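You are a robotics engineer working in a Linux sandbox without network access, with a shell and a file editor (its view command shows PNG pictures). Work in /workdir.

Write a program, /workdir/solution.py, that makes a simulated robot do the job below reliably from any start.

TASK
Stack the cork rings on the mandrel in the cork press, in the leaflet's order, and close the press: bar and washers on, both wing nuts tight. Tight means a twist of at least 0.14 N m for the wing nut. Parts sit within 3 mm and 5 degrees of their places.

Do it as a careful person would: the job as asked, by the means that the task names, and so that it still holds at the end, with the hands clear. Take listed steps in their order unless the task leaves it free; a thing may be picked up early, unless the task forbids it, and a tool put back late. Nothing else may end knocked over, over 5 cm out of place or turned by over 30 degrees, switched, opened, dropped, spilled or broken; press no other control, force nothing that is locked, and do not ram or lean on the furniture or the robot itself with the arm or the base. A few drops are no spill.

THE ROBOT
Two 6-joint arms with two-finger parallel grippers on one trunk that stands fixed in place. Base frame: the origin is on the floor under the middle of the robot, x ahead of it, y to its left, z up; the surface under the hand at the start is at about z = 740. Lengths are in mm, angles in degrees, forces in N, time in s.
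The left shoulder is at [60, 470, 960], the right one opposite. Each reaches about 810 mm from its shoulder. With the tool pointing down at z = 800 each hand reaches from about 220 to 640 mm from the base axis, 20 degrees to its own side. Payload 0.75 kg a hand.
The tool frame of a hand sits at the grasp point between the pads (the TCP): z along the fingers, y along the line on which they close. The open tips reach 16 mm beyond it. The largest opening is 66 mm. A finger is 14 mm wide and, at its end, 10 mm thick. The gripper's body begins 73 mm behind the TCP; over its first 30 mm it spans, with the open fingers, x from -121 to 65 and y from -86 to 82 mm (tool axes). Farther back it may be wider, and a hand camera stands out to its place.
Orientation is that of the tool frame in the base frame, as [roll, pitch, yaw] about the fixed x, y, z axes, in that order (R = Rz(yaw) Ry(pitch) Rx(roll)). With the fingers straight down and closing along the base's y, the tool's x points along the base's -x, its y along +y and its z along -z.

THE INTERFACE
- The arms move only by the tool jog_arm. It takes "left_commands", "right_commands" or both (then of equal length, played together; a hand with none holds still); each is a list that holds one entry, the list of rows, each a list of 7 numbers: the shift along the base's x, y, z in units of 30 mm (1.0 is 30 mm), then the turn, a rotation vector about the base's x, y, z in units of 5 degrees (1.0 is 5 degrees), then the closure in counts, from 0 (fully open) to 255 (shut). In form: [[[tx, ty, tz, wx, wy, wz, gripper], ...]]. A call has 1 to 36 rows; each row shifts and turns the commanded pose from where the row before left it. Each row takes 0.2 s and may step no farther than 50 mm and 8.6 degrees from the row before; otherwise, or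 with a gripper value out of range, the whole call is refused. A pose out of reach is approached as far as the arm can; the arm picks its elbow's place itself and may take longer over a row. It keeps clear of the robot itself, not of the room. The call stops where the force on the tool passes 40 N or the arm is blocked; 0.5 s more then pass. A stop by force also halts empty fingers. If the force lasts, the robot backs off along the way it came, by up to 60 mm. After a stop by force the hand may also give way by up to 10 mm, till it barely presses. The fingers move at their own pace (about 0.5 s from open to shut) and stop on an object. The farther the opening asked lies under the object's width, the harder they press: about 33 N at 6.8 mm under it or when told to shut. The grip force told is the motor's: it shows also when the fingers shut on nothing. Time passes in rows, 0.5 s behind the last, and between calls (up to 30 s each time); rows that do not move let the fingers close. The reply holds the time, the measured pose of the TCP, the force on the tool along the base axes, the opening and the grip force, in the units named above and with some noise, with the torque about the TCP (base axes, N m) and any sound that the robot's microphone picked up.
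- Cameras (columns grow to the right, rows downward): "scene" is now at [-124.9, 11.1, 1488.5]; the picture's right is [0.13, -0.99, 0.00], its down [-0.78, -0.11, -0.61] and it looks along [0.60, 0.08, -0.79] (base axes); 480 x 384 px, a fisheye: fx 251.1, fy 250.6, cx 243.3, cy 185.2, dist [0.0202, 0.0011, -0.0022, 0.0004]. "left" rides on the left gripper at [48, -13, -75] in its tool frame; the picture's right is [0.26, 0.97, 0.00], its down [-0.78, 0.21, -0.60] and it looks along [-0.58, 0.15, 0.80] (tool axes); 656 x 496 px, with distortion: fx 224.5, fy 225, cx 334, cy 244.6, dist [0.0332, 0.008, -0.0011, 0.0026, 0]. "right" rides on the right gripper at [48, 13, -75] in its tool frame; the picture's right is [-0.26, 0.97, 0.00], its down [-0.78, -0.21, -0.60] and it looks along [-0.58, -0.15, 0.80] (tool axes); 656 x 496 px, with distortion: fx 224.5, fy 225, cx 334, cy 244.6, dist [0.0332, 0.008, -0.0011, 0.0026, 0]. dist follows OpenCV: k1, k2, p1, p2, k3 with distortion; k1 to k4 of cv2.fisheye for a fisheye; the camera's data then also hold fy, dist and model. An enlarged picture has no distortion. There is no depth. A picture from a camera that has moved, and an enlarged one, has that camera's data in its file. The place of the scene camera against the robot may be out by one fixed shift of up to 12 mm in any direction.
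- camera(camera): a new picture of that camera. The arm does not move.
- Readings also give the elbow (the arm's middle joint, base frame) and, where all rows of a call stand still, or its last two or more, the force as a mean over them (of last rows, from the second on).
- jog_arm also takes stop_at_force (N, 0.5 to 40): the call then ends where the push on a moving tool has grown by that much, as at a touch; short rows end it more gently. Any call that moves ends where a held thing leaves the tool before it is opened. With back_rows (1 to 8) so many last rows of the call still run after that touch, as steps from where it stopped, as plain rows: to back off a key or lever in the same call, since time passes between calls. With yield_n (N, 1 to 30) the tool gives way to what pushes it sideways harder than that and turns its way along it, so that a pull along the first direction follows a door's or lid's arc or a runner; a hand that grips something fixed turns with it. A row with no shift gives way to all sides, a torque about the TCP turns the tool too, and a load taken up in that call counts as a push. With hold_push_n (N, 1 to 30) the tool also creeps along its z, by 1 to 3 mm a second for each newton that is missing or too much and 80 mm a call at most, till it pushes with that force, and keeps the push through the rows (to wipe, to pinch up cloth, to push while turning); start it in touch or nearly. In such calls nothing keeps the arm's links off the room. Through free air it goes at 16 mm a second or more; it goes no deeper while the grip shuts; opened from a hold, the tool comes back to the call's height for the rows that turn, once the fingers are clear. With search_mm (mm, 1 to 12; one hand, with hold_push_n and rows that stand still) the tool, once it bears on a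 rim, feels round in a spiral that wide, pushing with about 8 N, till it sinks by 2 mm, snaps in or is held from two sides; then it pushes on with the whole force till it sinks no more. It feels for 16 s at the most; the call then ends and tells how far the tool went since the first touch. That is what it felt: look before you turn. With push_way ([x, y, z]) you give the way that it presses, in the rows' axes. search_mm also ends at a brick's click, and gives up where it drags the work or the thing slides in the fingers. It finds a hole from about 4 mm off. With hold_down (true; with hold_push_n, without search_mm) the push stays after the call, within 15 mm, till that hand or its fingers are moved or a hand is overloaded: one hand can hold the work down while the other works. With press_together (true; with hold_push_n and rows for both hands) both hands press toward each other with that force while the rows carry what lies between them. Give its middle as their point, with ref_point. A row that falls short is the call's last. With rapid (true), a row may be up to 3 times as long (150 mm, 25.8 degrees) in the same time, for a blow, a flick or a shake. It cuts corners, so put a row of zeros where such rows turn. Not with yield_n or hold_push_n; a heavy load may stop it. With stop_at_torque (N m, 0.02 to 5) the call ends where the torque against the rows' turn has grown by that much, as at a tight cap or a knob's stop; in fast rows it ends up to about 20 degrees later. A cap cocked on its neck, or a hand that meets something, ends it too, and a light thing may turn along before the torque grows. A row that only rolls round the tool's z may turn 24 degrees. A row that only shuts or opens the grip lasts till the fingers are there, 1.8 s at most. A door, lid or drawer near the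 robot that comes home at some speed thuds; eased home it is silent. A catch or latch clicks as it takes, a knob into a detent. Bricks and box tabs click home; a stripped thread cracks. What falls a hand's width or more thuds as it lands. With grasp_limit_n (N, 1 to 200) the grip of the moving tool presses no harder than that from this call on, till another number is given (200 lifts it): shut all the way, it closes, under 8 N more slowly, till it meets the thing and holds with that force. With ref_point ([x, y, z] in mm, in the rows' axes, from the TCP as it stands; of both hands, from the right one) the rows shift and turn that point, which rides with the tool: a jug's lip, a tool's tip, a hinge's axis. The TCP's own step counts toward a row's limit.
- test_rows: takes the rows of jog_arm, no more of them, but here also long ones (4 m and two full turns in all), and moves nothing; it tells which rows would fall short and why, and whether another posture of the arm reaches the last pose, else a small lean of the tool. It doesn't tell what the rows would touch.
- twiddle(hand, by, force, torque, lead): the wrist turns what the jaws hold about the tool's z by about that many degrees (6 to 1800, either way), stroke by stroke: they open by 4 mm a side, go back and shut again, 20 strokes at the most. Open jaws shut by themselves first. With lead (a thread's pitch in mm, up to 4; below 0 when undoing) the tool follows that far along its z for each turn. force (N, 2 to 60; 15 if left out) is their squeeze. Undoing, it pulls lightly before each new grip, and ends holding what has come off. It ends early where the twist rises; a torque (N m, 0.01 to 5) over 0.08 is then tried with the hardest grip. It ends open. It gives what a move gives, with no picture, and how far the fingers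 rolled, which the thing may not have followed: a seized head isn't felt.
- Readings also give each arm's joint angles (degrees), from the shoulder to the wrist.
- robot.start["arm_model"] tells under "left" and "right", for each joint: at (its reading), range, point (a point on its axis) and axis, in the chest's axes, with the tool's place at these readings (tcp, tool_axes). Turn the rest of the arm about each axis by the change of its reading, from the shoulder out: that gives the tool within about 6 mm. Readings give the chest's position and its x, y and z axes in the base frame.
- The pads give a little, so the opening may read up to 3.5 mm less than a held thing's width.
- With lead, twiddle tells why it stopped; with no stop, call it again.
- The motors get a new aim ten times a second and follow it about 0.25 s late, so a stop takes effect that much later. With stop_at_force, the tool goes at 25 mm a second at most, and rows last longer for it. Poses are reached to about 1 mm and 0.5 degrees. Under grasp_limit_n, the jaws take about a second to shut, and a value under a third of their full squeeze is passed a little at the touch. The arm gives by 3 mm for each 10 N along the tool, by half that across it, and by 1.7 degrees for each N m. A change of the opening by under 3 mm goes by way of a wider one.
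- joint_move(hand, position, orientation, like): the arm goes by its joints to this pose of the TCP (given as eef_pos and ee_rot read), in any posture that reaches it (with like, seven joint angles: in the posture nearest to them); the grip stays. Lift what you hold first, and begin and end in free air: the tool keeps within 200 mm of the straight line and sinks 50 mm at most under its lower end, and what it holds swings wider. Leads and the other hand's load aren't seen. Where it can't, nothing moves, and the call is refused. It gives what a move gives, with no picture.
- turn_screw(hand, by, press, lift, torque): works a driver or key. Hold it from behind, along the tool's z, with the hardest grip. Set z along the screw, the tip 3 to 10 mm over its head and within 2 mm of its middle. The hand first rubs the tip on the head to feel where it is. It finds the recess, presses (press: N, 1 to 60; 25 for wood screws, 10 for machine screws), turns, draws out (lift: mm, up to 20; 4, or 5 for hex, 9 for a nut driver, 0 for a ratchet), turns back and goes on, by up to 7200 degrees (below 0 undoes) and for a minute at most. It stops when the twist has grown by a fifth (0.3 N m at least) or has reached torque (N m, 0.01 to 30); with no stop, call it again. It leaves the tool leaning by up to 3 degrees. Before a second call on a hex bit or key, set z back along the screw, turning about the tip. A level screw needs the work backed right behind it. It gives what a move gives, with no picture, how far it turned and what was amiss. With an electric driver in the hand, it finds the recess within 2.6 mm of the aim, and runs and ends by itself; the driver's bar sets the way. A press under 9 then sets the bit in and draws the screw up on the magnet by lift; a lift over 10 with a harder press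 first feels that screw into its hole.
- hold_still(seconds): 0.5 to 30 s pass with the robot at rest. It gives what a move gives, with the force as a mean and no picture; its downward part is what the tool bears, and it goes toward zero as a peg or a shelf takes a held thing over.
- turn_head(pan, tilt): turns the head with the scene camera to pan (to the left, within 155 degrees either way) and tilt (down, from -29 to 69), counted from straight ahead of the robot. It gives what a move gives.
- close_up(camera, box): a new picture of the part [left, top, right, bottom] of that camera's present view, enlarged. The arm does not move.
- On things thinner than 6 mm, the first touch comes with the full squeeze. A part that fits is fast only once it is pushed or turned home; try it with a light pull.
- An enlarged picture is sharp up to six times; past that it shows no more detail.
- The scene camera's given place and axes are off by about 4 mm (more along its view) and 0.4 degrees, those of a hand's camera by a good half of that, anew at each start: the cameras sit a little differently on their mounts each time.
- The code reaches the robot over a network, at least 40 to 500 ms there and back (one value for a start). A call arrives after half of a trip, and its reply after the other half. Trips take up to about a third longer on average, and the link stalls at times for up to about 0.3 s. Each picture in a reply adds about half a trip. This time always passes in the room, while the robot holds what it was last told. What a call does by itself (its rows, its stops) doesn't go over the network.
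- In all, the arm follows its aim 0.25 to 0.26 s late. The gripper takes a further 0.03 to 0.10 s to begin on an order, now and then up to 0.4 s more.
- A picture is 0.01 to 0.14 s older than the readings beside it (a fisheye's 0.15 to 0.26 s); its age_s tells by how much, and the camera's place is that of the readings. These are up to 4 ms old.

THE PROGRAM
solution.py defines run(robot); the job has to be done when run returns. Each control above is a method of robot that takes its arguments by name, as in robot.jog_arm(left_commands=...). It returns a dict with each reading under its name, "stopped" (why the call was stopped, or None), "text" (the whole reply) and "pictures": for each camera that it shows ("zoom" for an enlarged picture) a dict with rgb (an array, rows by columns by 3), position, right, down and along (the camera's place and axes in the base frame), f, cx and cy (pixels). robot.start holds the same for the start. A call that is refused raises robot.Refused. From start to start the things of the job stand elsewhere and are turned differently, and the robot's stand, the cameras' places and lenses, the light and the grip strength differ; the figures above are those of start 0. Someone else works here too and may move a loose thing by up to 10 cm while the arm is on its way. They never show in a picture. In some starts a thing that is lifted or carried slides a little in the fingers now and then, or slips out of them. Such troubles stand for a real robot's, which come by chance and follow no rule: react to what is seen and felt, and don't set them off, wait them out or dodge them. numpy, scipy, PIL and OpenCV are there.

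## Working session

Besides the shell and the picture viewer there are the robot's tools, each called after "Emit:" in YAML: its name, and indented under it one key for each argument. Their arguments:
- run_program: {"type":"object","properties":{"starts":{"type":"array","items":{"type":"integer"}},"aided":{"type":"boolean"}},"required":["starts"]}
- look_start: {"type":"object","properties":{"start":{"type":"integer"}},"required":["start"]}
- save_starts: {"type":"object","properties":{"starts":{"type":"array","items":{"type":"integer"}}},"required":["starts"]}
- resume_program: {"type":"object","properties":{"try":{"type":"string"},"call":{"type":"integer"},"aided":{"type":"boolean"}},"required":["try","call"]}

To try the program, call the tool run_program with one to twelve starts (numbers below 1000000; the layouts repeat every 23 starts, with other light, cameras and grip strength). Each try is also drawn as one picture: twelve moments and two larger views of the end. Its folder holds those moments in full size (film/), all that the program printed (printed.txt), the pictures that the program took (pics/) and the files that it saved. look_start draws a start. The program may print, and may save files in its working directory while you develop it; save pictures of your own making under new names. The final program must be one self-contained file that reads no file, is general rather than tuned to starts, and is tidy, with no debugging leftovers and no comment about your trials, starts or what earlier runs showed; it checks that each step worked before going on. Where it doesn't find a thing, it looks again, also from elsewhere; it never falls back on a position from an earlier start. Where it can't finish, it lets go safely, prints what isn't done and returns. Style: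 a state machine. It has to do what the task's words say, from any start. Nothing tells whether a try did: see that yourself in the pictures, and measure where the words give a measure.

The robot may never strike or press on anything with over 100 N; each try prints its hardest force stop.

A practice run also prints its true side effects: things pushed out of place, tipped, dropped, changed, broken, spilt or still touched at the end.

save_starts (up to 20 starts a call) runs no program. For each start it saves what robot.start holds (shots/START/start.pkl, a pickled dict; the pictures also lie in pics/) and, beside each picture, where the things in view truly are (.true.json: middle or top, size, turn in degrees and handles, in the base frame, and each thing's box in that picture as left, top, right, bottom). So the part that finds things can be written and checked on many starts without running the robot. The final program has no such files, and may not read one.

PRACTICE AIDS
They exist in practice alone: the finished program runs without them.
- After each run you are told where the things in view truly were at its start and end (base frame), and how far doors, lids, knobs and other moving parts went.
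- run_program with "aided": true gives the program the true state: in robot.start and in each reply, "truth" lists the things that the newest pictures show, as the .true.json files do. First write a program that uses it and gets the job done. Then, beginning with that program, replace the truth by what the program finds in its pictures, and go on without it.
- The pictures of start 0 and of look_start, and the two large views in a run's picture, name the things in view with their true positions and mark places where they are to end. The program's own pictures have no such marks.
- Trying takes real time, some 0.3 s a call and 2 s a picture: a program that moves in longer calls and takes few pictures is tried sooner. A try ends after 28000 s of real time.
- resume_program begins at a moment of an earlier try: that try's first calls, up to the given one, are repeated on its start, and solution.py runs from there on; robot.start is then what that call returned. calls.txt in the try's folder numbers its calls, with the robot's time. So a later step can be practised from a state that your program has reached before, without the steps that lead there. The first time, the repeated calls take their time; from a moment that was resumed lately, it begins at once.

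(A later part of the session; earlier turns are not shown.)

```bash
cd /workdir; cat src/g_*.py
```

```text
# ---------------------------------------------------------------------------------------------
# Choosing how to take a part, how to set it down and where to look from.
# ---------------------------------------------------------------------------------------------

CORNER = np.array([8.5, 0, TIP])   # the fingertips' corner on the camera's side
ALL_ROUND = tuple(range(0, 360, 10))


@dataclass(frozen=True)
class Hold:
    """A way to hold a part."""
    kind: str
    tilt: float               # of the fingers from the part's axis
    price: float              # what speaks against it
    width: float
    height: float             # of the fingertips' corner over the part's underside
    turns: tuple = ALL_ROUND  # about the part's axis
    aside: float = 0          # how far from the axis, toward the wrist
    firm: bool = True         # whether it will do for fitting the part

    def grip(self, turn=None, higher=0):
        """The tool's pose in the part's frame."""
        lift, axes, size = self.height + higher, pointing(0, self.tilt), HEIGHT[self.kind]
        behind = min(-5 * axes[0, 0], 0.35 * abs(size - lift) / math.tan(math.radians(max(self.tilt, 1))))
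        return (frame(axes=rot_z(self.turns[0] if turn is None else turn))
                @ frame([-behind - self.aside, 0, lift - size / 2] - axes @ CORNER, axes))


def holds(kind, prices, *more):
    return [Hold(kind, tilt, price, *more) for tilt, price in prices.items()]


RING_TILTS = {0: 0.2, 15: 0, 25: 0, 34: 0.1, 43: 0.4, 49: 0.8, 58: 1.5}
HOLDS = {
    "mandrel": holds("mandrel", {25: 0.2, 35: 0, 43: 0, 55: 0.2, 70: 0.6}, 6.3, 50),
    "bar": (holds("bar", {0: 0, 12: 0, 24: 0.1, 34: 0.3, 43: 0.7}, 30, 3, (-90, 90))
            + holds("bar", {12: 0.9, 24: 0.9, 34: 1.0, 43: 1.4}, 30, 3, (-90, 90), 25)
            + holds("bar", {0: 1.5, 15: 1.5, 30: 1.5, 43: 1.8}, 30, 3, (-90, 90), 55, False)
            + holds("bar", {0: 1.5, 15: 1.5, 30: 1.5}, 30, 3, (-90, 90), -55, False)),
    "washer": holds("washer", {0: 0, 10: 0.1, 20: 0.4, 30: 1.0, 40: 2.0}, 23.4, 0),
    "nut": (holds("nut", {0: 0, 10: 0.1, 20: 0.3, 30: 0.8, 40: 1.3, 49: 2}, 14.6, 1.2, (0, 180))
            + holds("nut", {0: 1.2, 15: 1.2, 30: 1.2, 43: 1.5}, 3.4, 9.5, (0, 180), 10, False)
            + holds("nut", {0: 1.5, 15: 1.5, 30: 1.5, 43: 1.8, 60: 2, 78: 2.5}, 37, 9, (-90, 90), 0, False)),
    **{kind: holds(kind, RING_TILTS, 31, 2 if HEIGHT[kind] > 10 else 0.7) for kind in RINGS}}
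# What it costs to take a part so much higher up than its hold says.
LEVELS = {"mandrel": {0: 0}, "washer": {0: 0}, "nut": {0: 0, 3: 0.5}, "bar": {0: 0, 3: 0.5, 6.5: 1.1},
          **{kind: {0: 0, 3: 0.5, 6.5: 1.3} if HEIGHT[kind] > 10 else {0: 0, 1.5: 0.4, 3: 1} for kind in RINGS}}


@dataclass(frozen=True, eq=False)
class Seat:
    """Where a part is to be put, and how far above that it meets its rod or hole, if any."""
    pose: np.ndarray
    depth: float = 0
    turns: tuple = ALL_ROUND

    def at(self, height, turn=0):
        return self.pose @ frame(height * UP, rot_z(turn))

    def moved(self, motion):
        return Seat(motion @ self.pose, self.depth, self.turns)


@dataclass(frozen=True, eq=False)
class Carry:
    """Taking a part to its seat in the press or, failing that, to a handier spot on the table."""
    arm: Arm
    part: Thing
    hold: Hold
    grip: np.ndarray   # the tool's pose in the part's frame, as it is held
    skew: float        # by how much the shutting fingers turn the part
    opening: float
    grounded: bool     # whether the fingertips have to touch what the part lies on
    seat: Seat = None

    @property
    def key(self):
        return self.arm.side, self.hold

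    def tool(self, part):
        return part.pose @ frame(axes=rot_z(self.skew)) @ self.grip


@dataclass(frozen=True, eq=False)
class Drag:
    """Drawing a part along the table by a corner of the shut fingertips, set in its bore."""
    arm: Arm
    part: Thing
    axes: np.ndarray
    shift: np.ndarray = None
    key, opening = "drag", 0

    def tool(self, part):
        return frame(apply(part.pose, HEIGHT[part.kind] / 2 * UP) - self.axes @ CORNER, self.axes)


def backed(tool, distance):
    return tool @ frame(-distance * UP)


def approach(kind, tool, share=1):
    """The tool's pose before it closes in on a part."""
    if kind == "mandrel":
        return backed(tool, 45 * share)
    return shifted(tool, 35 * share * unit(UP - tool[2, 1] * tool[:3, 1]))


def finger_cost(room):
    return np.inf if room < 0.5 else 2 * np.exp(-room / 2.5)


def body_cost(room):
    return np.inf if room < 4 else 4 * np.exp(-room / 7)


def cheapest(options, extra=lambda option: 0):
    """The best of (cost, option) pairs, once the dear extra cost is added: (cost, option)."""
    best = (np.inf, None)
    for cost, option in sorted(options, key=itemgetter(0)):
        if cost >= best[0]:
            break
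        best = min(best, (cost + extra(option), option), key=itemgetter(0))
    return best


def best_posture(arm, options, extra):
    """The best of (price, tool pose, option) triples, with the arm's strain and the extra cost: (cost, option)."""
    def rest(item):
        least, tool, option = item
        cost = strain(arm.calibration.joints(tool, 1)) - least
        return cost + extra(tool, option) if cost < np.inf else cost

    cost, item = cheapest([(price + least, (least, tool, option)) for price, tool, option in options
                           for least in [strain(solve(arm.side, tool), 7)]], rest)
    return cost, item and item[2]


def plan_pick(arm, part, hold, obstacles):
    """The best way for this arm to take the part in that hold: (cost, grasp)."""
    if span(part.place, shoulder(arm.side)) > 830:
        return np.inf, None
    levels = {-2.5: 0, 0: 0.5} if part.kind == "washer" and part.tilt > 6 else LEVELS[part.kind]
    skews = (0, -15, 15, -30, 30, -42, 42) if part.kind == "nut" and hold.width < 20 and part.tilt < 10 else (0,)
    grasps = {}

    def fingering(grasp):
        return finger_cost(min(obstacles.finger_room(approach(part.kind, grasp.tool(part), share), grasp.opening,
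                                                     floor=False) for share in (0, 0.3)))

    def extra(tool, choice):
        turn, skew = choice
        start = approach(part.kind, tool)
        cost = body_cost(min(obstacles.body_room(arm.side, pose) for pose in (tool, start)))
        if cost + strain(arm.calibration.joints(start, 1)) == np.inf:
            return np.inf
        width = max(hold.width, 30 * math.sin(math.radians(abs(skew))) + 4 * bool(skew))
        more, grasps[choice] = cheapest(
            [(price + 0.2 * (7 - play), Carry(arm, part, hold, hold.grip(turn, higher), skew, width + 2 * play,
                                              hold.height + higher == 0))
             for higher, price in levels.items() for play in (7, 4, 2.5)], fingering)
        return cost + more

    options = [((skew / 36) ** 2, part.pose @ hold.grip(turn + skew), (turn, skew)) for turn in hold.turns for skew in skews]
    cost, choice = best_posture(arm, [option for option in options if option[1][2, 2] < -0.5], extra)
    return cost, grasps.get(choice)


def descent(side, hold, grip, seat, turn, obstacles):
    """How near to its seat the hand can bring the part, and what that costs: (cost, height)."""
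    best, crowding = (np.inf, None), 0
    for height in np.linspace(seat.depth, 0, math.ceil(seat.depth / 12) + 1):
        tool = seat.at(height, turn) @ grip
        crowding = max(crowding, finger_cost(obstacles.finger_room(tool, hold.width + 8, floor=False))
                       + body_cost(obstacles.body_room(side, tool)))
        cost = crowding + strain(solve(side, tool)) / 4
        if cost == np.inf:
            break
        if height == 0 or hold.kind in RINGS and height < seat.depth:
            best = min(best, (cost + (height / 80) ** 2, height))
    return best


def plan_place(arm, hold, grip, seat, obstacles):
    """The best turn about its axis with which to bring the part to its seat: (cost, turn)."""
    return best_posture(arm, [(0, seat.at(seat.depth + 20 * bool(seat.depth), turn) @ grip, turn) for turn in seat.turns],
                        lambda _, turn: descent(arm.side, hold, grip, seat, turn, obstacles)[0])


def laid(kind, grip):
    """The grip as it counts for laying a part down: if the hand is too low, the part leans and then drops flat."""
    tilt = angle_between(grip[:3, 2], -UP)
    if tilt < 51:
        return grip
    lean = frame(axes=rot((tilt - 48) * unit(np.cross(grip[:3, 2], -UP))))
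    lowest = min(solid.low[2] for solid in Thing(kind, lean).solids)
    return shifted(lean @ grip, -(lowest + HEIGHT[kind] / 2) * UP)


def hand_cost(arm, tool, opening, obstacles):
    return finger_cost(obstacles.finger_room(tool, opening)) + body_cost(obstacles.body_room(arm.side, tool))


def plan_hook(arm, part, obstacles):
    """The best way for this arm to set its fingertips in the part's bore: (cost, drag)."""
    drags = [Drag(arm, part, pointing(azimuth, tilt) @ rot_z(roll)) for azimuth in ALL_ROUND
             for tilt in range(20, 51, 5) for roll in range(-75, 76, 15)]
    return best_posture(arm, [(2 * np.exp(drag.axes[2, 0] / 0.2), drag.tool(part), drag) for drag in drags],
                        lambda tool, _: max(hand_cost(arm, shifted(tool, up * UP), 0, obstacles) for up in (0, 35)))


def plan_look(arm, point, distance, obstacles):
    """The best tool pose from which to see a point that far ahead of the fingers: (cost, pose)."""
    around = point + circle(12, 4 * UP, 6)[:, 0]

    def extra(pose, _):
        eye = (pose @ arm.calibration.mount)[:3, 3]
        hidden = np.any([solid.hides(eye, around) for solid in obstacles.solids if solid.high[2] > TABLE + 20], 0)
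        return body_cost(min(obstacles.room(arm.side, pose, WIDEST, 40)) - 10) + 6 * hidden.mean()

    poses = [backed(frame(point, pointing(azimuth, tilt)), distance)
             for azimuth in ALL_ROUND[::3] for tilt in (0, 15, 30, 45)]
    return best_posture(arm, [(1 + pose[2, 2], pose, pose) for pose in poses], extra)


def variants(part):
    """The frames in which a part may be taken: a round one with its y level, a lying one from either end."""
    poses = [part.pose] + [part.pose @ frame(axes=rot_y(180))] * (part.tilt > 60 and part.kind != "nut")
    if part.kind == "bar":
        poses = [max((part.pose @ frame(axes=rot_y(turn)) for turn in (0, 180)), key=lambda pose: pose[2, 2])]
    elif part.kind != "nut":
        poses = [pose @ frame(axes=rot_z(heading(pose[2, :2]))) for pose in poses]
    return [Thing(part.kind, pose, part.score) for pose in poses]


# ---------------------------------------------------------------------------------------------
# What is known of the table and of the things on it, and the moves that this allows.
# ---------------------------------------------------------------------------------------------

ORDER = ("mandrel", "burl", "burl", "red", "plain", "plain", "plain", "green", "plain", "plain", "plain",
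         "red", "burl", "bar", "washer", "washer", "nut", "nut")
ROD_TOP = BLOCK_TOP - HOLE_DEPTH + HEIGHT["mandrel"]
RELAY_PRICE, DRAG_PRICE = 1.0, 2.0


class Bench:
    def __init__(self, outline, fixtures, loose):
        self.outline, self.fixtures, self.loose, self.placed = outline, fixtures, loose, []
        self.press = fixtures[0]
        left, right = max(outline[:, 1].max(), 660), min(outline[:, 1].min(), -660)
        self.walls = [block((-200, 900), ys, (TABLE, 1500)) for ys in ((right - 200, right), (left, left + 200))]
        self.failures = Counter()   # of each kind of move, since the last part was fitted
        self.phantoms = []          # parts that weren't there when the hand came for them

    @property
    def things(self):
        return self.fixtures + self.placed + self.loose

    @property
    def kind(self):
        return ORDER[len(self.placed)]

    @property
    def missing(self):
        return list((Counter(ORDER) - Counter(thing.kind for thing in self.placed + self.loose)).elements())

    def forget(self, part):
        self.loose = [thing for thing in self.loose if span(thing.place, part.place) > 0]

    def disproved(self, part):
        return sum(t.kind == part.kind and span(t.place, part.place) < 6 for t in self.phantoms) > (part.score > 0.7)

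    def update(self, found):
        """Take in a new survey; of the parts that it doesn't show, keep as many as are lacking."""
        old, self.loose = self.loose, [part for part in found if not self.disproved(part)]
        for part in old:
            if part.kind in self.missing and all(span(part.place, thing.place) > 15 for thing in self.loose):
                self.loose.append(part)

    def flat(self, kind, point):
        """A part lying flat under that point."""
        return rested(Thing(kind, frame([*point[:2], TABLE + 12])), np.r_[point[:2], 2000], solids_of(self.fixtures))

    def likely_places(self, hints):
        """Where to look for missing parts: at the hints, in the scene camera's blind spots, then all round."""
        board = next((thing for thing in self.fixtures if thing.kind == "parts board"), self.press)
        stand = apply(board.pose, STAND)
        first = [*hints[:1], *apply(self.press.pose, [[55, -50, 0], [55, 50, 0]]), stand + 35 * unit(stand * [1, 1, 0]),
                 *hints[1:4]]
        middle = (board.place + first[0]) / 2
        return ([np.r_[point[:2], TABLE + 4] for point in first]
                + sorted((point + 4 * UP for point in self.grid(45, 10)
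                          if min(span(point, shoulder(side)) for side in SIDES) < 740), key=lambda p: span(p, middle)))

    def obstacles(self, but=None):
        return Obstacles(solids_of(t for t in self.things if not but or span(t.place, but.place) > 0) + self.walls)

    def inside(self, point):
        """How far that point is from the table's edges."""
        return cv2.pointPolygonTest(np.float32(self.outline[:, :2]), (float(point[0]), float(point[1])), True)

    def grid(self, step, border):
        points = [np.array([x, y, TABLE]) for x in range(260, 720, step) for y in range(-750, 751, step)]
        return [point for point in points if self.inside(point) > border]

    def seats(self):
        """Where the next part may go."""
        kind = self.kind
        level = BLOCK_TOP + sum(HEIGHT[thing.kind] for thing in self.placed if thing.kind in (*RINGS, "bar"))
        level += {"mandrel": -HOLE_DEPTH, "nut": HEIGHT["washer"]}.get(kind, 0)
        mouth = BLOCK_TOP if kind == "mandrel" else ROD_TOP if kind in RINGS else STUD_TOP
        poses = [self.press.pose @ frame([0, y, level + HEIGHT[kind] / 2]) for y in (-STUD_Y, STUD_Y)]
        if kind not in ("washer", "nut"):
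            poses = [self.press.pose @ frame((level + HEIGHT[kind] / 2) * UP)]
        elif self.placed[-1].kind == kind:
            poses = [max(poses, key=lambda pose: span(pose[:3, 3], self.placed[-1].place))]
        return [Seat(pose, mouth - level, (0, 180) if kind == "bar" else ALL_ROUND) for pose in poses]

    def spots(self, kind, arm):
        """Free spots on the table for a part, from the handiest for this arm on."""
        obstacles, spots = self.obstacles(), []
        yaws, turns = (range(0, 180, 30), (0, 180)) if kind in ("bar", "nut") else ((0,), ALL_ROUND)
        for point in self.grid(30, 50):
            distance = span(point, shoulder(arm.side))
            for yaw in yaws if distance < 640 else ():
                pose = frame(point + HEIGHT[kind] / 2 * UP, rot_z(yaw))
                room = obstacles.gap(Thing(kind, shifted(pose, UP / 2)).solids[0], 50, floor=False)
                askew = wrap(heading(point - shoulder(arm.side)) - yaw - 90 * (kind == "bar"), 180) * (len(yaws) > 1)
                if room > (30 if kind == "nut" else 15):
                    spots.append((((distance - 500) / 120) ** 2 + abs(point[1]) / 200 + (50 - room) / 20
                                  + (askew / 60) ** 2, Seat(pose, 0, turns)))
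        return [seat for _, seat in sorted(spots, key=itemgetter(0))]

    def price(self, arm, hold):
        return hold.price + 1.5 * self.failures[arm.side, hold]

    def servings(self, arms):
        """What it costs each arm to bring the next part to each seat in each hold: (cost, (arm, hold, seat))."""
        obstacles = self.obstacles()
        options = [(self.price(arm, hold) + plan_place(arm, hold, hold.grip(), seat, obstacles)[0], (arm, hold, seat))
                   for arm in arms for hold in HOLDS[self.kind] if hold.firm for seat in self.seats()]
        return [option for option in options if option[0] < np.inf]

    def grasps(self, arms, part, obstacles):
        """The best grasp for each arm and hold: (cost, grasp)."""
        return [(cost + self.price(arm, hold), grasp) for arm in arms for hold in HOLDS[part.kind]
                for variant in variants(part) for cost, grasp in [plan_pick(arm, variant, hold, obstacles)] if grasp]

    def direct(self, parts, servings):
        """The cheapest way to bring one of the parts straight to the press: (cost, carry)."""
        carries = {}

        def extra(option):
            part, (arm, hold, seat) = option
            cost, grasp = plan_pick(arm, part, hold, self.obstacles(part))
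            carries[option] = grasp and replace(grasp, seat=seat)
            return cost

        parts = [variant for part in parts for variant in variants(part)]
        cost, option = cheapest([(cost, (part, serving)) for cost, serving in servings for part in parts], extra)
        return cost, carries.get(option)

    def relay(self, grasps, spots, onward):
        """The cheapest way to carry a part, in one of the grasps, to one of the spots: (cost, carry)."""
        carries = []

        def laying(grasp):
            return plan_place(grasp.arm, grasp.hold, laid(grasp.part.kind, grasp.grip), spot, self.obstacles(grasp.part))[0]

        for rank, spot in enumerate(spots[:150] if grasps else ()):
            if rank > 5 and cheapest(carries)[1]:
                break
            cost, grasp = cheapest(grasps, laying)
            if grasp:
                carries.append((RELAY_PRICE + cost + onward(Thing(grasp.part.kind, spot.pose)), replace(grasp, seat=spot)))
        return cheapest(carries)

    def drag(self, arms, part):
        """The cheapest way to draw a part to where it can be taken: (cost, drag)."""
        obstacles, options = self.obstacles(part), []
        for arm in arms if part.kind not in ("mandrel", "bar") and part.tilt < 30 else ():
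            cost, hook = plan_hook(arm, part, obstacles)
            for way in range(0, 360, 20) if hook else ():
                for length in range(10, 151, 10):
                    shift = length * rot_z(way)[:, 0]
                    tool, moved = shifted(hook.tool(part), shift), Thing(part.kind, shifted(part.pose, shift + UP / 2))
                    if (strain(arm.calibration.joints(tool, 1)) + hand_cost(arm, tool, 0, obstacles) == np.inf
                            or obstacles.gap(moved.solids[0], 5, floor=False) < min(length / 10 - 2, 4)
                            or self.inside(moved.place) < 40):
                        break
                    if length % 30 == 0:
                        options.append((cost + length / 150, Drag(arm, part, hook.axes, shift)))

        def onward(drag):
            moved = self.flat(part.kind, part.place + drag.shift)
            return cheapest([(hold.price, (arm, hold)) for arm in arms for hold in HOLDS[part.kind]],
                            lambda way: plan_pick(way[0], moved, way[1], obstacles)[0])[0]

        cost, drag = cheapest(options, onward)
        return cost + DRAG_PRICE + 2 * (part.kind == "nut") + self.failures[Drag.key], drag

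    def next_move(self, arms, busy):
        """The best Carry or Drag for the part whose turn it is, or None; the busy arm is preferred."""
        parts = [part for part in self.loose if part.kind == self.kind]
        servings = [(cost + 0.3 * (serving[0] is not busy), serving) for cost, serving in self.servings(arms)]
        if not servings:
            return None
        least, (server, _, _) = cheapest(servings)
        moves = [self.direct(parts, servings)]
        if cheapest(moves)[0] > least + 2:
            grasps = [grasp for part in parts for grasp in self.grasps(arms, part, self.obstacles(part))]
            moves.append(self.relay(grasps, self.spots(self.kind, server), lambda part: self.direct([part], servings)[0]))
        for part in parts:
            if cheapest(moves)[0] > least + 5:
                cost, drag = self.drag(arms, part)
                moves.append((cost + least, drag))
        log('move', self.kind, cheapest(moves)[0], np.array([m[0] for m in moves]), least)
        return cheapest(moves)[1]
```

```bash
cd /workdir; cat src/h_*.py
```

```text
# ---------------------------------------------------------------------------------------------
# Close work, guided by the hand's own camera.
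# ---------------------------------------------------------------------------------------------

PAD = np.array([3.5, 0, 14.0])   # the middle between the fingertips
HOVER = 18
EXTENT = {"mandrel": 22, "bar": 85, "nut": 22, "washer": 15, **dict.fromkeys(RINGS, 20)}
SURE = 0.42                      # the score from which a close-up counts as showing a part


def underside(thing):
    return apply(thing.pose, -HEIGHT[thing.kind] / 2 * UP)


def sight(arm, part, reach, solids):
    """What a close-up shows of a part that is expected within reach mm."""
    if part.kind == "mandrel" and part.tilt < 20:
        view = arm.look([part.place - 65 * UP], EXTENT[part.kind] + reach)
        found = best_match(view, "stand", [frame(part.place)], reach, [4, 4, 1, 0.2, 0.2, 0], ())[1]
    else:
        view = arm.look([part.place], EXTENT[part.kind] + reach)
        found = best_match(view, part.kind, [part.pose], reach, [4, 4, 2, 3, 3, 6], solids)[1]
        if found.score < SURE + 0.15 and part.kind not in ("bar", "mandrel"):
            other = recognise(view, part.kind, part.place, reach + 4, solids)
            found = other if other.score > found.score + 0.05 else found
    pose = found.pose
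    if part.kind not in ("bar", "nut"):
        pose = frame(found.place, swing(part.pose[:3, 2], found.pose[:3, 2]) @ part.pose[:3, :3])
    log('sight', part.kind, found.score, difference(pose, part.pose), found.place, found.tilt)
    shot(view, [found], 'sight')
    return Thing(part.kind, pose, found.score)


def inspect(arm, view):
    """Refit the part in the fingers to a picture from the hand."""
    held, blinds = arm.held, fingers(arm.pose, arm.opening)
    view.blinds, pad = blinds, arm.pose @ frame(PAD)

    def turned(x):
        return pad @ nudged(np.eye(4), x) @ inverse(pad) @ held.pose

    if held.kind == "mandrel":
        def place(x):
            return [turned(np.r_[0, x[1], 0, x[2:], 0]) @ frame((x[0] + slid) * UP)]

        best = Thing(held.kind, held.pose, -1)
        for slid in (0, -3, 3, -6, -9, 6, -12, -15):
            fit = snap([(view, held.shape)], place, [2, 0.4, 1, 0.3], (14, 9, 6, 4, 3, 2))
            best = max(best, Thing(held.kind, place(fit.x)[0], fit.score), key=lambda thing: thing.score)
            if best.score > 0.8:
                break
    else:
        sigma = [2, 2, 2, 4, 4, 3]
        best = best_match(view, held.kind, [held.pose], 4, sigma, ())[1]
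        if best.score < 0.55:
            guesses = [turned([0, 0, 0, 0, pivot, 0]) for pivot in range(-48, 49, 8)]
            best = max(best, best_match(view, held.kind, guesses, 8, sigma, ())[1], key=lambda thing: thing.score)
    log('inspect', best.score, difference(inverse(arm.pose) @ best.pose, arm.load.pose), arm.opening)
    if best.score > 0.3:
        arm.load = Thing(held.kind, inverse(arm.pose) @ best.pose, best.score)
    view.blinds = blinds + arm.held.solids
    return best.score > 0.3


def find_mouth(view, kind, expected):
    """The hole, or the top of the rod or stud, that a part of this kind has to meet."""
    if kind == "mandrel":
        shape, reach, sigma = SHAPES["hole"], 3, [0.3, 0.3, 0.3, 0, 0, 0]
    elif kind in RINGS:
        shape, reach, sigma = SHAPES["rod top"], 7, [2, 2, 0.05, 1, 1, 0]
    else:
        shape, reach, sigma = SHAPES["stud top"], 2, [1, 1, 0.05, 0.1, 0.1, 0]
    pose = frame(view.hit(view.project(slide(view, shape, frame(expected), reach)[1][:3, 3]), expected[2]))
    fit, pose = fit_pose([view], shape, pose, sigma, (6, 4, 3, 2))
    log('mouth', fit.score, fit.count, pose[:3, 3] - expected)
    return pose[:3, 3] if fit.score > 0.3 else expected


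def enter(arm, mouth, axes, depth):
    """Ease the held part's underside down through the mouth by depth mm; tells whether it went in."""
    foot, stalled = underside(arm.load), 0
    arc = arm.arc(foot)
    arm.glide(frame(mouth - 7 * arc + HEIGHT[arm.load.kind] / 2 * UP, axes) @ inverse(arm.load.pose), 6)
    log('  near', underside(arm.held) - mouth, arm.bearing)
    for step in range(12):
        offset = underside(arm.held) - mouth
        height, miss = offset[2], np.linalg.norm(offset + offset[2] * arc)
        if height < -depth or not arm.holding or arm.stopped or stalled > 18 or arm.bearing > 8:
            break
        if height < -1.5:
            aim = (height - 6) * UP
        elif height > 5.5 or height > 2 and miss > 0.8 and step < 4:
            aim = -3 * arc
        else:
            aim = (4 - min(height, 0)) * arc
        arm.sink(np.r_[aim - offset, rotvec(axes @ arm.held.pose[:3, :3].T)], foot)
        reached = (underside(arm.held) - mouth)[2]
        stalled = max(stalled + reached - aim[2] - (height - reached), 0) if reached < 2 else 0
        log('  sink', aim[2], '->', underside(arm.held) - mouth, 'miss', (underside(arm.held) - mouth + reached * arc)[:2], arm.bearing, stalled)
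    return arm.holding and (underside(arm.held) - mouth)[2] < -depth


def learn_from_touch(arm, mouth):
    """The mandrel's foot rests beside its hole, so a picture tells just where it is in the hand."""
    view = arm.look([mouth], 22)
    if inspect(arm, view):
        foot = view.hit(view.project(underside(arm.held)), mouth[2])
        log('touch', foot - underside(arm.held), foot - mouth)
        shot(view, [arm.held], 'touch')
        if 1.2 < span(foot, mouth) < 15:
            foot, old, axis = apply(inverse(arm.pose), foot), underside(arm.load), arm.load.pose[:3, 2]
            new = unit(old + axis * ((PAD - old) @ axis) - foot)
            arm.load = Thing("mandrel", frame(foot + HEIGHT["mandrel"] / 2 * new,
                                              swing(axis, new) @ arm.load.pose[:3, :3]))




def start_thread(arm):
    """Turn the held nut a little on its stud; tells whether it then withstands a light pull."""
    foot = underside(arm.load)
    for _ in range(3):
        arm.sink(np.array([0, 0, -1.0, 0, 0, -11]), foot)
    height = underside(arm.held)[2]
    lift = np.eye(6)[1] * (arm.slack[1] + 2.4)
    arm.follow([arm.q - share * lift + np.eye(6)[1] * arm.slack[1] for share in (0.5, 1)], touch=True)
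    rise = underside(arm.held)[2] - height
    log('pull', rise, arm.bearing, arm.slack)
    return arm.holding and rise < 4.5


def fork_pose(nut, axes, roll=0):
    """The tool's pose with the fingertips on either side of the nut's wings."""
    return frame(nut.place + 2.5 * UP, axes @ rot_z(roll)) @ frame(-TIP * UP)


def plan_fork(arm, nut, obstacles):
    """The best axes for this arm's hand to turn the nut with: (cost, axes)."""
    def crowding(_, axes):
        return max(body_cost(obstacles.body_room(arm.side, fork_pose(nut, axes, roll))) for roll in range(-90, 121, 30))

    stances = [((tilt / 20) ** 2, pointing(heading(nut.place - shoulder(arm.side)), tilt)) for tilt in range(0, 36, 3)]
    return best_posture(arm, [(price, backed(fork_pose(nut, axes), 15), axes) for price, axes in stances], crowding)


def sight_nut(arm, nut):
    """What a close-up shows of a nut on its stud, however it is turned."""
    view = arm.look([nut.place], 30)
    guesses = [nut.pose @ frame(axes=rot_z(yaw)) for yaw in range(0, 180, 10)]
    found = best_match(view, "nut", guesses, 4, [2, 2, 2, 2, 2, 8], (), 6)[1]
    log('nut', found.score, found.place - nut.place, found.place[2], found.tilt, wrap(heading(found.pose[:3, 0]), 180))
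    shot(view, [found], 'nut')
    return found
```

```bash
cd /workdir; cat src/i_*.py
```

```text
# ---------------------------------------------------------------------------------------------
# The job, as a state machine.
# ---------------------------------------------------------------------------------------------

ENTRY = {"mandrel": 7, "bar": 5, "washer": 3.5, "nut": 2, **dict.fromkeys(RINGS, 7)}
PATIENCE = 14   # troubles in a row before giving up


class State(Enum):
    SURVEY = auto()      # find the things with the scene camera
    CALIBRATE = auto()   # learn where each hand truly is
    SEARCH = auto()      # look again for missing parts with the scene camera
    SWEEP = auto()       # look for them from the hands
    CHOOSE = auto()      # plan the next move
    SIGHT = auto()       # go to the part and look at it closely
    DRAG = auto()        # draw it to where it can be taken
    GRASP = auto()       # take it
    LAY = auto()         # lay it down on the table
    HOVER = auto()       # bring it over its rod or hole
    INSERT = auto()      # ease it in
    RELEASE = auto()     # let go of it
    CHECK = auto()       # see that it is in its place
    TIGHTEN = auto()     # work on one wing nut
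    VERIFY = auto()      # look the closed press over
    RECOVER = auto()     # get clear after a step went wrong
    FINISH = auto()      # put down what is held and clear the hands
    END = auto()


class Trouble(Exception):
    """A step didn't work; then is the state in which to go on, once the hand is clear."""

    def __init__(self, complaint, then=State.CHOOSE):
        super().__init__(complaint)
        self.then = then


def require(condition, complaint, then=State.CHOOSE):
    if not condition:
        raise Trouble(complaint, then)


class Job:
    def __init__(self, robot):
        self.robot = robot
        self.arms = [Arm(robot, side) for side in SIDES]
        self.arm = self.arms[0]                              # the one at work
        self.bench = self.move = self.part = None            # the move in hand, and its part as last seen
        self.seat = self.turn = self.mouth = None            # the seat as the hand sees it
        self.hints, self.surveys = [], 0                     # where missing parts may be
        self.trouble, self.troubles, self.misses = None, 0, 0
        self.rounds, self.turned, self.done = [], [0, 0], False

    def run(self, state=State.SURVEY):
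        while state is not State.END:
            log('STATE', state.name)
            try:
                state = getattr(self, state.name.lower())()
            except (Trouble, self.robot.Refused) as error:
                self.trouble = error if isinstance(error, Trouble) else Trouble(f"a move was refused: {error}")
                self.troubles += 1
                log('TROUBLE', self.trouble)
                state = (State.END if state is State.FINISH else
                         State.FINISH if self.troubles > PATIENCE else State.RECOVER)
            save(self, state)
        print("The press is stacked and closed." if self.done else f"Not done: {self.undone()} ({self.trouble}).")

    def undone(self):
        return ", ".join((*ORDER[len(self.bench.placed) if self.bench else 0:], "tightening the wing nuts"))

    # Looking ------------------------------------------------------------------------------------

    @staticmethod
    def parking(arm):
        return frame([230, 440 * SIDES[arm.side], 1090], pointing(0, 0))

    def park(self, *arms):
        for arm in arms:
            if np.linalg.norm(arm.pose[:3, 3] - self.parking(arm)[:3, 3]) > 50:
                busy, self.arm = self.arm, arm
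                require(arm.travel(self.parking(arm), self.bench.obstacles()), "the hand couldn't get clear")
                self.arm = busy

    def go(self, arm, pose):
        """Bring one hand to a pose, with the other out of its way."""
        self.park(*(other for other in self.arms if other is not arm))
        self.arm = arm
        require(arm.travel(pose, self.bench.obstacles()), "the hand couldn't get there")

    def look_at(self, point, distance):
        """Bring a hand to where it sees that point; tells whether one could."""
        obstacles = self.bench.obstacles()
        _, (arm, pose) = cheapest([(cost + 0.5 * (arm is not self.arm), (arm, pose)) for arm in self.arms
                                   for cost, pose in [plan_look(arm, point, distance, obstacles)]]
                                  + [(99, (None, None))])
        if arm:
            self.go(arm, pose)
            arm.grip(WIDEST)
        return arm is not None

    def register(self, landmarks=None):
        """Correct the hand's calibration by a wide picture: (view, the motion that the picture still asks for)."""
        arm, bench = self.arm, self.bench
        landmarks = landmarks or [t for t in bench.fixtures + bench.loose
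                                  if t.kind in FIXTURES[:3] or t.kind in RINGS and t.tilt < 4]
        view = arm.look()
        log('register', arm.pose[:3, 3])
        motion = arm.calibration.register(view, arm.q, landmarks, solids_of(bench.things))
        log('      ->', arm.pose[:3, 3], motion is not None)
        return view, motion

    def overview(self):
        """A survey from the scene camera, which is turned another way each time: (survey, fixtures)."""
        self.robot.turn_head(pan=(0, 0, 14, -14)[self.surveys % 4], tilt=48)
        self.surveys += 1
        survey = Survey(make_plan([View.of(self.robot.close_up(camera="scene", box=[u, v, u + 84, v + 84])["pictures"]["zoom"])
                                   for v in (105, 182) for u in range(36, 345, 77)]))
        return survey, survey.fixtures()

    def survey(self):
        for arm in self.arms:
            arm.swing_to(solve(arm.side, self.parking(arm)))
        survey, fixtures = self.overview()
        require(fixtures and fixtures[0].kind == "press" and (len(fixtures) == len(FIXTURES) or self.surveys > 3),
                "the press or its boards weren't found", State.SURVEY)
        self.bench = Bench(survey.outline, fixtures, survey.parts(fixtures, ORDER))
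        self.hints = survey.doubts
        log('loose', [(t.kind, *np.round(t.place).tolist(), round(t.tilt), round(float(t.score), 2)) for t in self.bench.loose], 'missing', self.bench.missing)
        return State.CALIBRATE

    def calibrate(self):
        x, y, _ = self.bench.press.place
        for arm in self.arms:
            sign, seen = SIDES[arm.side], 0
            for dx, dy, z, azimuth, tilt, roll in ((-170, 170, 1030, 0, 0, 0), (-120, 230, 1010, -55, 20, 10),
                                                   (-190, 60, 1010, 25, 15, -25), (-120, 200, 1000, -20, 40, 0)):
                place = [max(x + dx, 280), sign * np.clip(sign * y + dy, 0, 450), z]
                self.go(arm, frame(place, pointing(sign * azimuth, tilt) @ rot_z(sign * roll)))
                arm.mounted = arm.mounted or arm.find_fingers()
                seen += self.register()[1] is not None
            require(arm.mounted and seen > 1, "a hand's camera recognises too little", State.CALIBRATE)
        return State.SWEEP if self.bench.missing else State.CHOOSE

    def search(self):
        bench = self.bench
        self.park(*self.arms)
        survey, fixtures = self.overview()
        require(fixtures and span(fixtures[0].place, bench.press.place) < 15, "the press wasn't seen again", State.SEARCH)
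        shift = bench.press.place - fixtures[0].place
        survey.plan.pose = shifted(survey.plan.pose, shift)
        moved = {thing.kind: Thing(thing.kind, shifted(thing.pose, shift)) for thing in fixtures[1:3] if thing.score > 0.5}
        bench.fixtures = [moved[t.kind] if t.kind in moved and span(moved[t.kind].place, t.place) > 8 else t
                          for t in bench.fixtures]
        found = survey.parts(bench.fixtures + bench.placed, ORDER[len(bench.placed):])
        bench.update(found)
        self.hints += survey.doubts
        log('found', [(t.kind, *np.round(t.place).tolist(), round(t.tilt), round(float(t.score), 2)) for t in found], 'missing', bench.missing)
        shot(survey.plan, found, 'search')
        return State.SWEEP if bench.missing else State.CHOOSE

    def sweep(self):
        bench, obstacles = self.bench, self.bench.obstacles()
        points = bench.likely_places(self.hints)
        while points and bench.missing:
            point = points.pop(0)
            if self.look_at(point, 170):
                self.register()
                view = self.arm.look([point], 130)
                found = Survey(make_plan([view]), bench.outline, bench.things).parts(bench.things, bench.missing)
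                bench.loose += [part for part in found if not bench.disproved(part)]
                log('swept', point, [(t.kind, *np.round(t.place).tolist(), round(t.tilt), round(float(t.score), 2)) for t in found])
                shot(view, found, 'sweep')
                points = [point for point in points if not view.shows(point, 25, obstacles.solids)]
        self.hints = []
        require(bench.kind not in bench.missing or any(part.kind == bench.kind for part in bench.loose),
                f"the {bench.kind} wasn't found", State.SEARCH)
        return State.CHOOSE

    # Fetching -----------------------------------------------------------------------------------

    def choose(self):
        bench = self.bench
        if len(bench.placed) == len(ORDER):
            self.rounds = [(0, 0), (1, 0), (0, 1), (1, 1), (0, 1), (1, 1)]
            return State.TIGHTEN
        if not any(part.kind == bench.kind for part in bench.loose):
            return State.SEARCH
        self.move, self.misses = bench.next_move(self.arms, self.arm), 0
        require(self.move, f"there is no way to take the {bench.kind}", State.SEARCH)
        log('MOVE', self.move.arm.side, self.move.part.kind, self.move.part.place, self.move.part.tilt, *((self.move.hold.tilt, self.move.hold.aside, self.move.hold.width, self.move.opening, self.move.skew, 'to', self.move.seat.pose[:3, 3]) if isinstance(self.move, Carry) else ('DRAG', self.move.shift)))
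        return State.SIGHT

    def sight(self):
        bench, move = self.bench, self.move
        arm, expected = move.arm, move.part
        bench.failures[move.key] += 1
        self.park(*(other for other in self.arms if other is not arm))
        arm.grip(move.opening)
        self.go(arm, approach(expected.kind, move.tool(expected)))
        self.register()
        bench.forget(expected)
        self.part = part = sight(arm, expected, 12, solids_of(bench.things))
        if part.score < SURE:
            bench.phantoms.append(expected)
            self.hints = [expected.place]
            raise Trouble(f"the {part.kind} isn't where it was seen", State.SEARCH)
        bench.loose.append(part)
        change = difference(part.pose, expected.pose)
        if np.linalg.norm(change[:3]) > 6 or np.linalg.norm(change[3:]) > 9:
            bench.failures[move.key] -= 0.7
            raise Trouble(f"the {part.kind} lies otherwise than it seemed")
        return State.GRASP if isinstance(move, Carry) else State.DRAG

    def drag(self):
        arm, bench, part, tool = self.arm, self.bench, self.part, self.move.tool(self.part)
        require(arm.settle(shifted(tool, 4 * UP), CORNER, 1.0, 2.0), "the fingers didn't get to the bore")
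        arm.sink(np.r_[-12 * UP, 0, 0, 0], CORNER)
        log('hooked', apply(arm.pose, CORNER) - part.place, arm.bearing)
        shot(arm.look([part.place], 40), [part], 'hooked')
        arm.rub(shifted(arm.pose, self.move.shift))
        moved = bench.flat(part.kind, apply(arm.pose, CORNER))
        log('dragged', apply(arm.pose, CORNER) - part.place, arm.bearing)
        arm.glide(shifted(arm.pose, 35 * UP))
        bench.forget(part)
        self.find_again(moved)
        return State.CHOOSE

    def find_again(self, expected):
        """Note where a part has come to lie."""
        part = sight(self.arm, expected, 15, solids_of(self.bench.things))
        self.hints = [expected.place]
        require(part.score > SURE, f"the {part.kind} has gone astray", State.SEARCH)
        self.bench.loose.append(rested(part, self.arm.lens.eye, solids_of(self.bench.fixtures)))

    def grasp(self):
        arm, bench, move, part = self.arm, self.bench, self.move, self.part
        arm.glide(approach(part.kind, move.tool(part), 0.2))
        bench.forget(part)
        closer = sight(arm, part, 3, solids_of(bench.things))
        part = closer if closer.score > SURE and angle_between(closer.pose[:3, 2], part.pose[:3, 2]) < 8 else part
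        bench.loose.append(part)
        tool = move.tool(part)
        if move.grounded:
            arm.settle(shifted(tool, 2 * UP), PAD, 0.8, 2)
            arm.sink(np.r_[difference(tool @ frame(PAD), arm.pose @ frame(PAD))[:3] - 7 * UP, 0, 0, 0], PAD)
        else:
            arm.settle(tool, PAD, 1.2, 1.0)
        miss = difference(arm.pose @ frame(PAD), tool @ frame(PAD))
        log('at part', miss, arm.bearing)
        require(np.linalg.norm(miss[:3]) < 4.5 and not arm.stopped, f"the fingers didn't get round the {part.kind}")
        pose = inverse(arm.pose) @ tool @ inverse(move.grip)
        pose[1, 3] = 0
        arm.grip(0)
        arm.load, arm.width = Thing(part.kind, pose), move.hold.width
        log('gripped', arm.opening, arm.squeeze)
        if arm.holding:
            arm.glide(shifted(arm.pose, (45 if part.kind == "mandrel" else 25) * UP), 6)
        if not arm.holding:
            arm.load = None
            arm.grip(move.opening)
            raise Trouble(f"the {part.kind} wasn't gripped")
        bench.forget(part)
        return State.HOVER if move.seat.depth else State.LAY

    def lay(self):
        arm, bench, move = self.arm, self.bench, self.move
        kind = arm.load.kind
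        self.examine()
        grip = laid(kind, inverse(arm.load.pose))
        turn, spot = next(((turn, spot) for spot in [move.seat] * (not move.seat.depth) + bench.spots(kind, arm)
                           for turn in [plan_place(arm, move.hold, grip, spot, bench.obstacles())[1]]
                           if turn is not None), (None, None))
        require(spot, f"there is nowhere to lay the {kind}")
        tool = spot.at(0, turn) @ grip
        self.go(arm, shifted(tool, 30 * UP))
        self.register()
        arm.glide(shifted(tool, 6 * UP))
        arm.sink(np.r_[tool[:3, 3] - arm.pose[:3, 3] - 5 * UP, 0, 0, 0], PAD)
        log('laid', difference(arm.pose, tool), arm.bearing)
        require(arm.holding, f"the {kind} slipped")
        self.let_go()
        arm.glide(approach(kind, arm.pose))
        bench.failures[move.key] -= 0.8 * (spot is move.seat)
        self.find_again(Thing(kind, spot.at(0, turn)))
        return State.CHOOSE

    def examine(self, *also):
        """Take a close-up of the held part, and of these points too, and learn from it how the part is held."""
        arm = self.arm
        view = arm.look([underside(arm.held), *also], EXTENT[arm.load.kind] + 4)
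        inspect(arm, view)
        shot(view, [arm.held], 'held')
        return view

    def let_go(self):
        self.arm.load = None
        self.arm.grip(self.arm.width + (14 if self.arm.width > 5 else 25))

    # Fitting ------------------------------------------------------------------------------------

    def hover(self):
        arm, bench, seat = self.arm, self.bench, self.move.seat
        kind, grip = arm.load.kind, inverse(arm.load.pose)
        self.turn = plan_place(arm, self.move.hold, grip, seat, bench.obstacles())[1]
        if self.turn is None:
            return State.LAY
        pose = seat.at(seat.depth + HOVER, self.turn) @ grip
        self.go(arm, pose @ frame([0, 35 * SIDES[arm.side] * (kind == "bar"), 0]))
        view, motion = self.register([bench.press])
        shot(view, [Thing("press", motion @ bench.press.pose)] if motion is not None else [], 'wide') if kind not in RINGS else 0
        self.seat = seat if motion is None else seat.moved(motion)
        self.mouth = underside(Thing(kind, self.seat.at(seat.depth)))
        if kind == "bar":
            inspect(arm, view)
            shot(view, [arm.held], 'held')
        else:
            self.mouth = find_mouth(self.examine(self.mouth), kind, self.mouth)
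        require(arm.holding, f"the {kind} slipped")
        require(angle_between(inverse(arm.load.pose)[:3, 2], grip[:3, 2]) < 10, f"the {kind} has turned in the fingers")
        return State.INSERT

    def insert(self):
        arm, kind, seat = self.arm, self.arm.load.kind, self.seat
        entered = enter(arm, self.mouth, seat.at(0, self.turn)[:3, :3], ENTRY[kind])
        if kind == "nut":
            require(arm.holding and start_thread(arm), "the nut didn't take the thread", State.CHECK)
            return State.RELEASE
        if arm.holding and not entered:
            learn_from_touch(arm, self.mouth) if kind == "mandrel" else self.examine(self.mouth)
        require(entered, f"the {kind} didn't go on", State.CHECK)
        grip = inverse(arm.load.pose)
        height = descent(arm.side, self.move.hold, grip, self.move.seat, self.turn, self.bench.obstacles())[1] or 0
        arm.glide(seat.at(height, self.turn) @ grip, 8, touch=True)
        log('down', height, arm.held.place - seat.pose[:3, 3], arm.bearing)
        for _ in range(3):
            offset = arm.held.place - seat.at(height)[:3, 3]
            if offset[2] > 1.5 and height == 0 and arm.bearing < 7 or np.hypot(*offset[:2]) > 1.2 and kind in RINGS:
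                arm.sink(np.r_[-offset - 2 * UP * (height == 0), 0, 0, 0], underside(arm.load))
                log('home', arm.held.place - seat.pose[:3, 3], arm.bearing)
        return State.RELEASE

    def release(self):
        arm, kind = self.arm, self.bench.kind
        arm.relax()
        self.let_go()
        if kind in RINGS and arm.pose[2, 3] < self.mouth[2]:
            arm.glide(shifted(arm.pose, 45 * unit(arm.pose[:3, 2] * [-1, -1, 0]) + 20 * UP), 12)
        else:
            arm.glide(backed(arm.pose, 70 if kind == "mandrel" else 35), 12)
        return State.CHECK

    def check(self):
        arm, bench, kind, seat = self.arm, self.bench, self.bench.kind, self.move.seat
        part = Thing(kind, self.seat.at(seat.depth * (kind == "nut"), self.turn))
        if kind == "nut":
            found = sight_nut(arm, part)
        else:
            view = arm.look([underside(part) + seat.depth * (kind == "mandrel") * UP], EXTENT[kind] + 15)
            found = best_match(view, kind, [part.pose], 5, [2, 2, 2, 2, 2, 3], solids_of(bench.fixtures + bench.placed))[1]
            shot(view, [found], 'after')
        log('PLACED', kind, len(bench.placed) + 1, found.score, difference(found.pose, part.pose))
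        self.hints = [seat.pose[:3, 3]]
        require(found.score > 0.3, f"the {kind} isn't in its place", State.SEARCH)
        bench.placed.append(Thing(kind, seat.at(seat.depth * (kind == "nut"), self.turn)))
        bench.failures.clear()
        self.troubles = 0
        return State.CHOOSE

    # Closing ------------------------------------------------------------------------------------

    def tighten(self):
        bench, (which, last) = self.bench, self.rounds[0]
        nut = bench.placed[which - 2]
        _, (arm, axes) = cheapest([(cost, (arm, axes)) for arm in self.arms
                                   for cost, axes in [plan_fork(arm, nut, bench.obstacles())]] + [(99, (None, None))])
        require(arm, "no hand can turn the nut")
        arm.grip(46)
        self.go(arm, shifted(fork_pose(nut, axes), 35 * UP))
        arm.anchor()
        self.register([bench.press])
        while True:
            nut = sight_nut(arm, nut)
            require(nut.score > 0.3, "the nut isn't on its stud")
            roll = wrap(heading(axes.T @ nut.pose[:3, 0]) + 10, 180) - 10 - 0
            roll = wrap(roll + 0, 180)
            arm.roll(wrap(roll - 5, 180) + 5 - wrap(heading(axes.T @ arm.pose[:3, 0])))
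            pose = fork_pose(nut, axes, heading(axes.T @ arm.pose[:3, 0]))
            if np.linalg.norm(difference(pose @ frame(TIP * UP), arm.pose @ frame(TIP * UP))[:3]) > 1.5:
                arm.settle(pose, TIP * UP, 0.8, 1.2)
                arm.relax()
            arm.grip(20)
            log('fork', arm.opening, arm.q, apply(arm.pose, TIP * UP) - nut.place)
            start, twist = arm.q[5], 0
            if self.turned[which] < 1100:
                require(arm.roll(115 - arm.q[5], stop_at_torque=0.15), "the nut jams")
            while arm.q[5] < 112 and twist < (0.35 if last else 0.1):
                arm.roll(2 if twist > 0.05 or last else 6, 3)
                twist = (wrap(solve(arm.side, arm.aim) - arm.q)[5] - 0.6) * 0.084
                log('  twist', arm.q[5], twist, arm.torque @ arm.pose[:3, 2], arm.opening, apply(arm.pose, TIP * UP) - nut.place)
            self.turned[which] += max(arm.q[5] - start - 20, 0)
            if twist >= (0.35 if last else 0.1) or self.turned[which] > 2600:
                break
            arm.grip(46)
            arm.roll(-85 - arm.q[5])
        arm.roll(-12, 4)
        arm.grip(46)
        sight_nut(arm, nut)
        bench.placed[which - 2] = Thing("nut", frame([*bench.placed[which - 2].place[:2], nut.place[2]]))
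        arm.glide(shifted(arm.pose, 35 * UP))
        self.rounds.pop(0)
        log('TURNED', self.turned)
        return State.TIGHTEN if self.rounds else State.VERIFY

    def verify(self):
        self.done = True
        return State.FINISH

    # Troubles -----------------------------------------------------------------------------------

    def recover(self):
        arm, trouble = self.arm, self.trouble
        if arm.pose[2, 3] < 990:
            arm.glide(shifted(arm.pose, 25 * UP), 6)
        if arm.holding:
            self.misses += 1
            return State.HOVER if self.move.seat.depth and self.misses < 5 else State.LAY
        if arm.load:
            self.hints = [arm.held.place]
            self.let_go()
            return State.CHECK if trouble.then is State.CHECK else State.SEARCH
        return trouble.then

    def finish(self):
        self.park(*self.arms)
        return State.END
```

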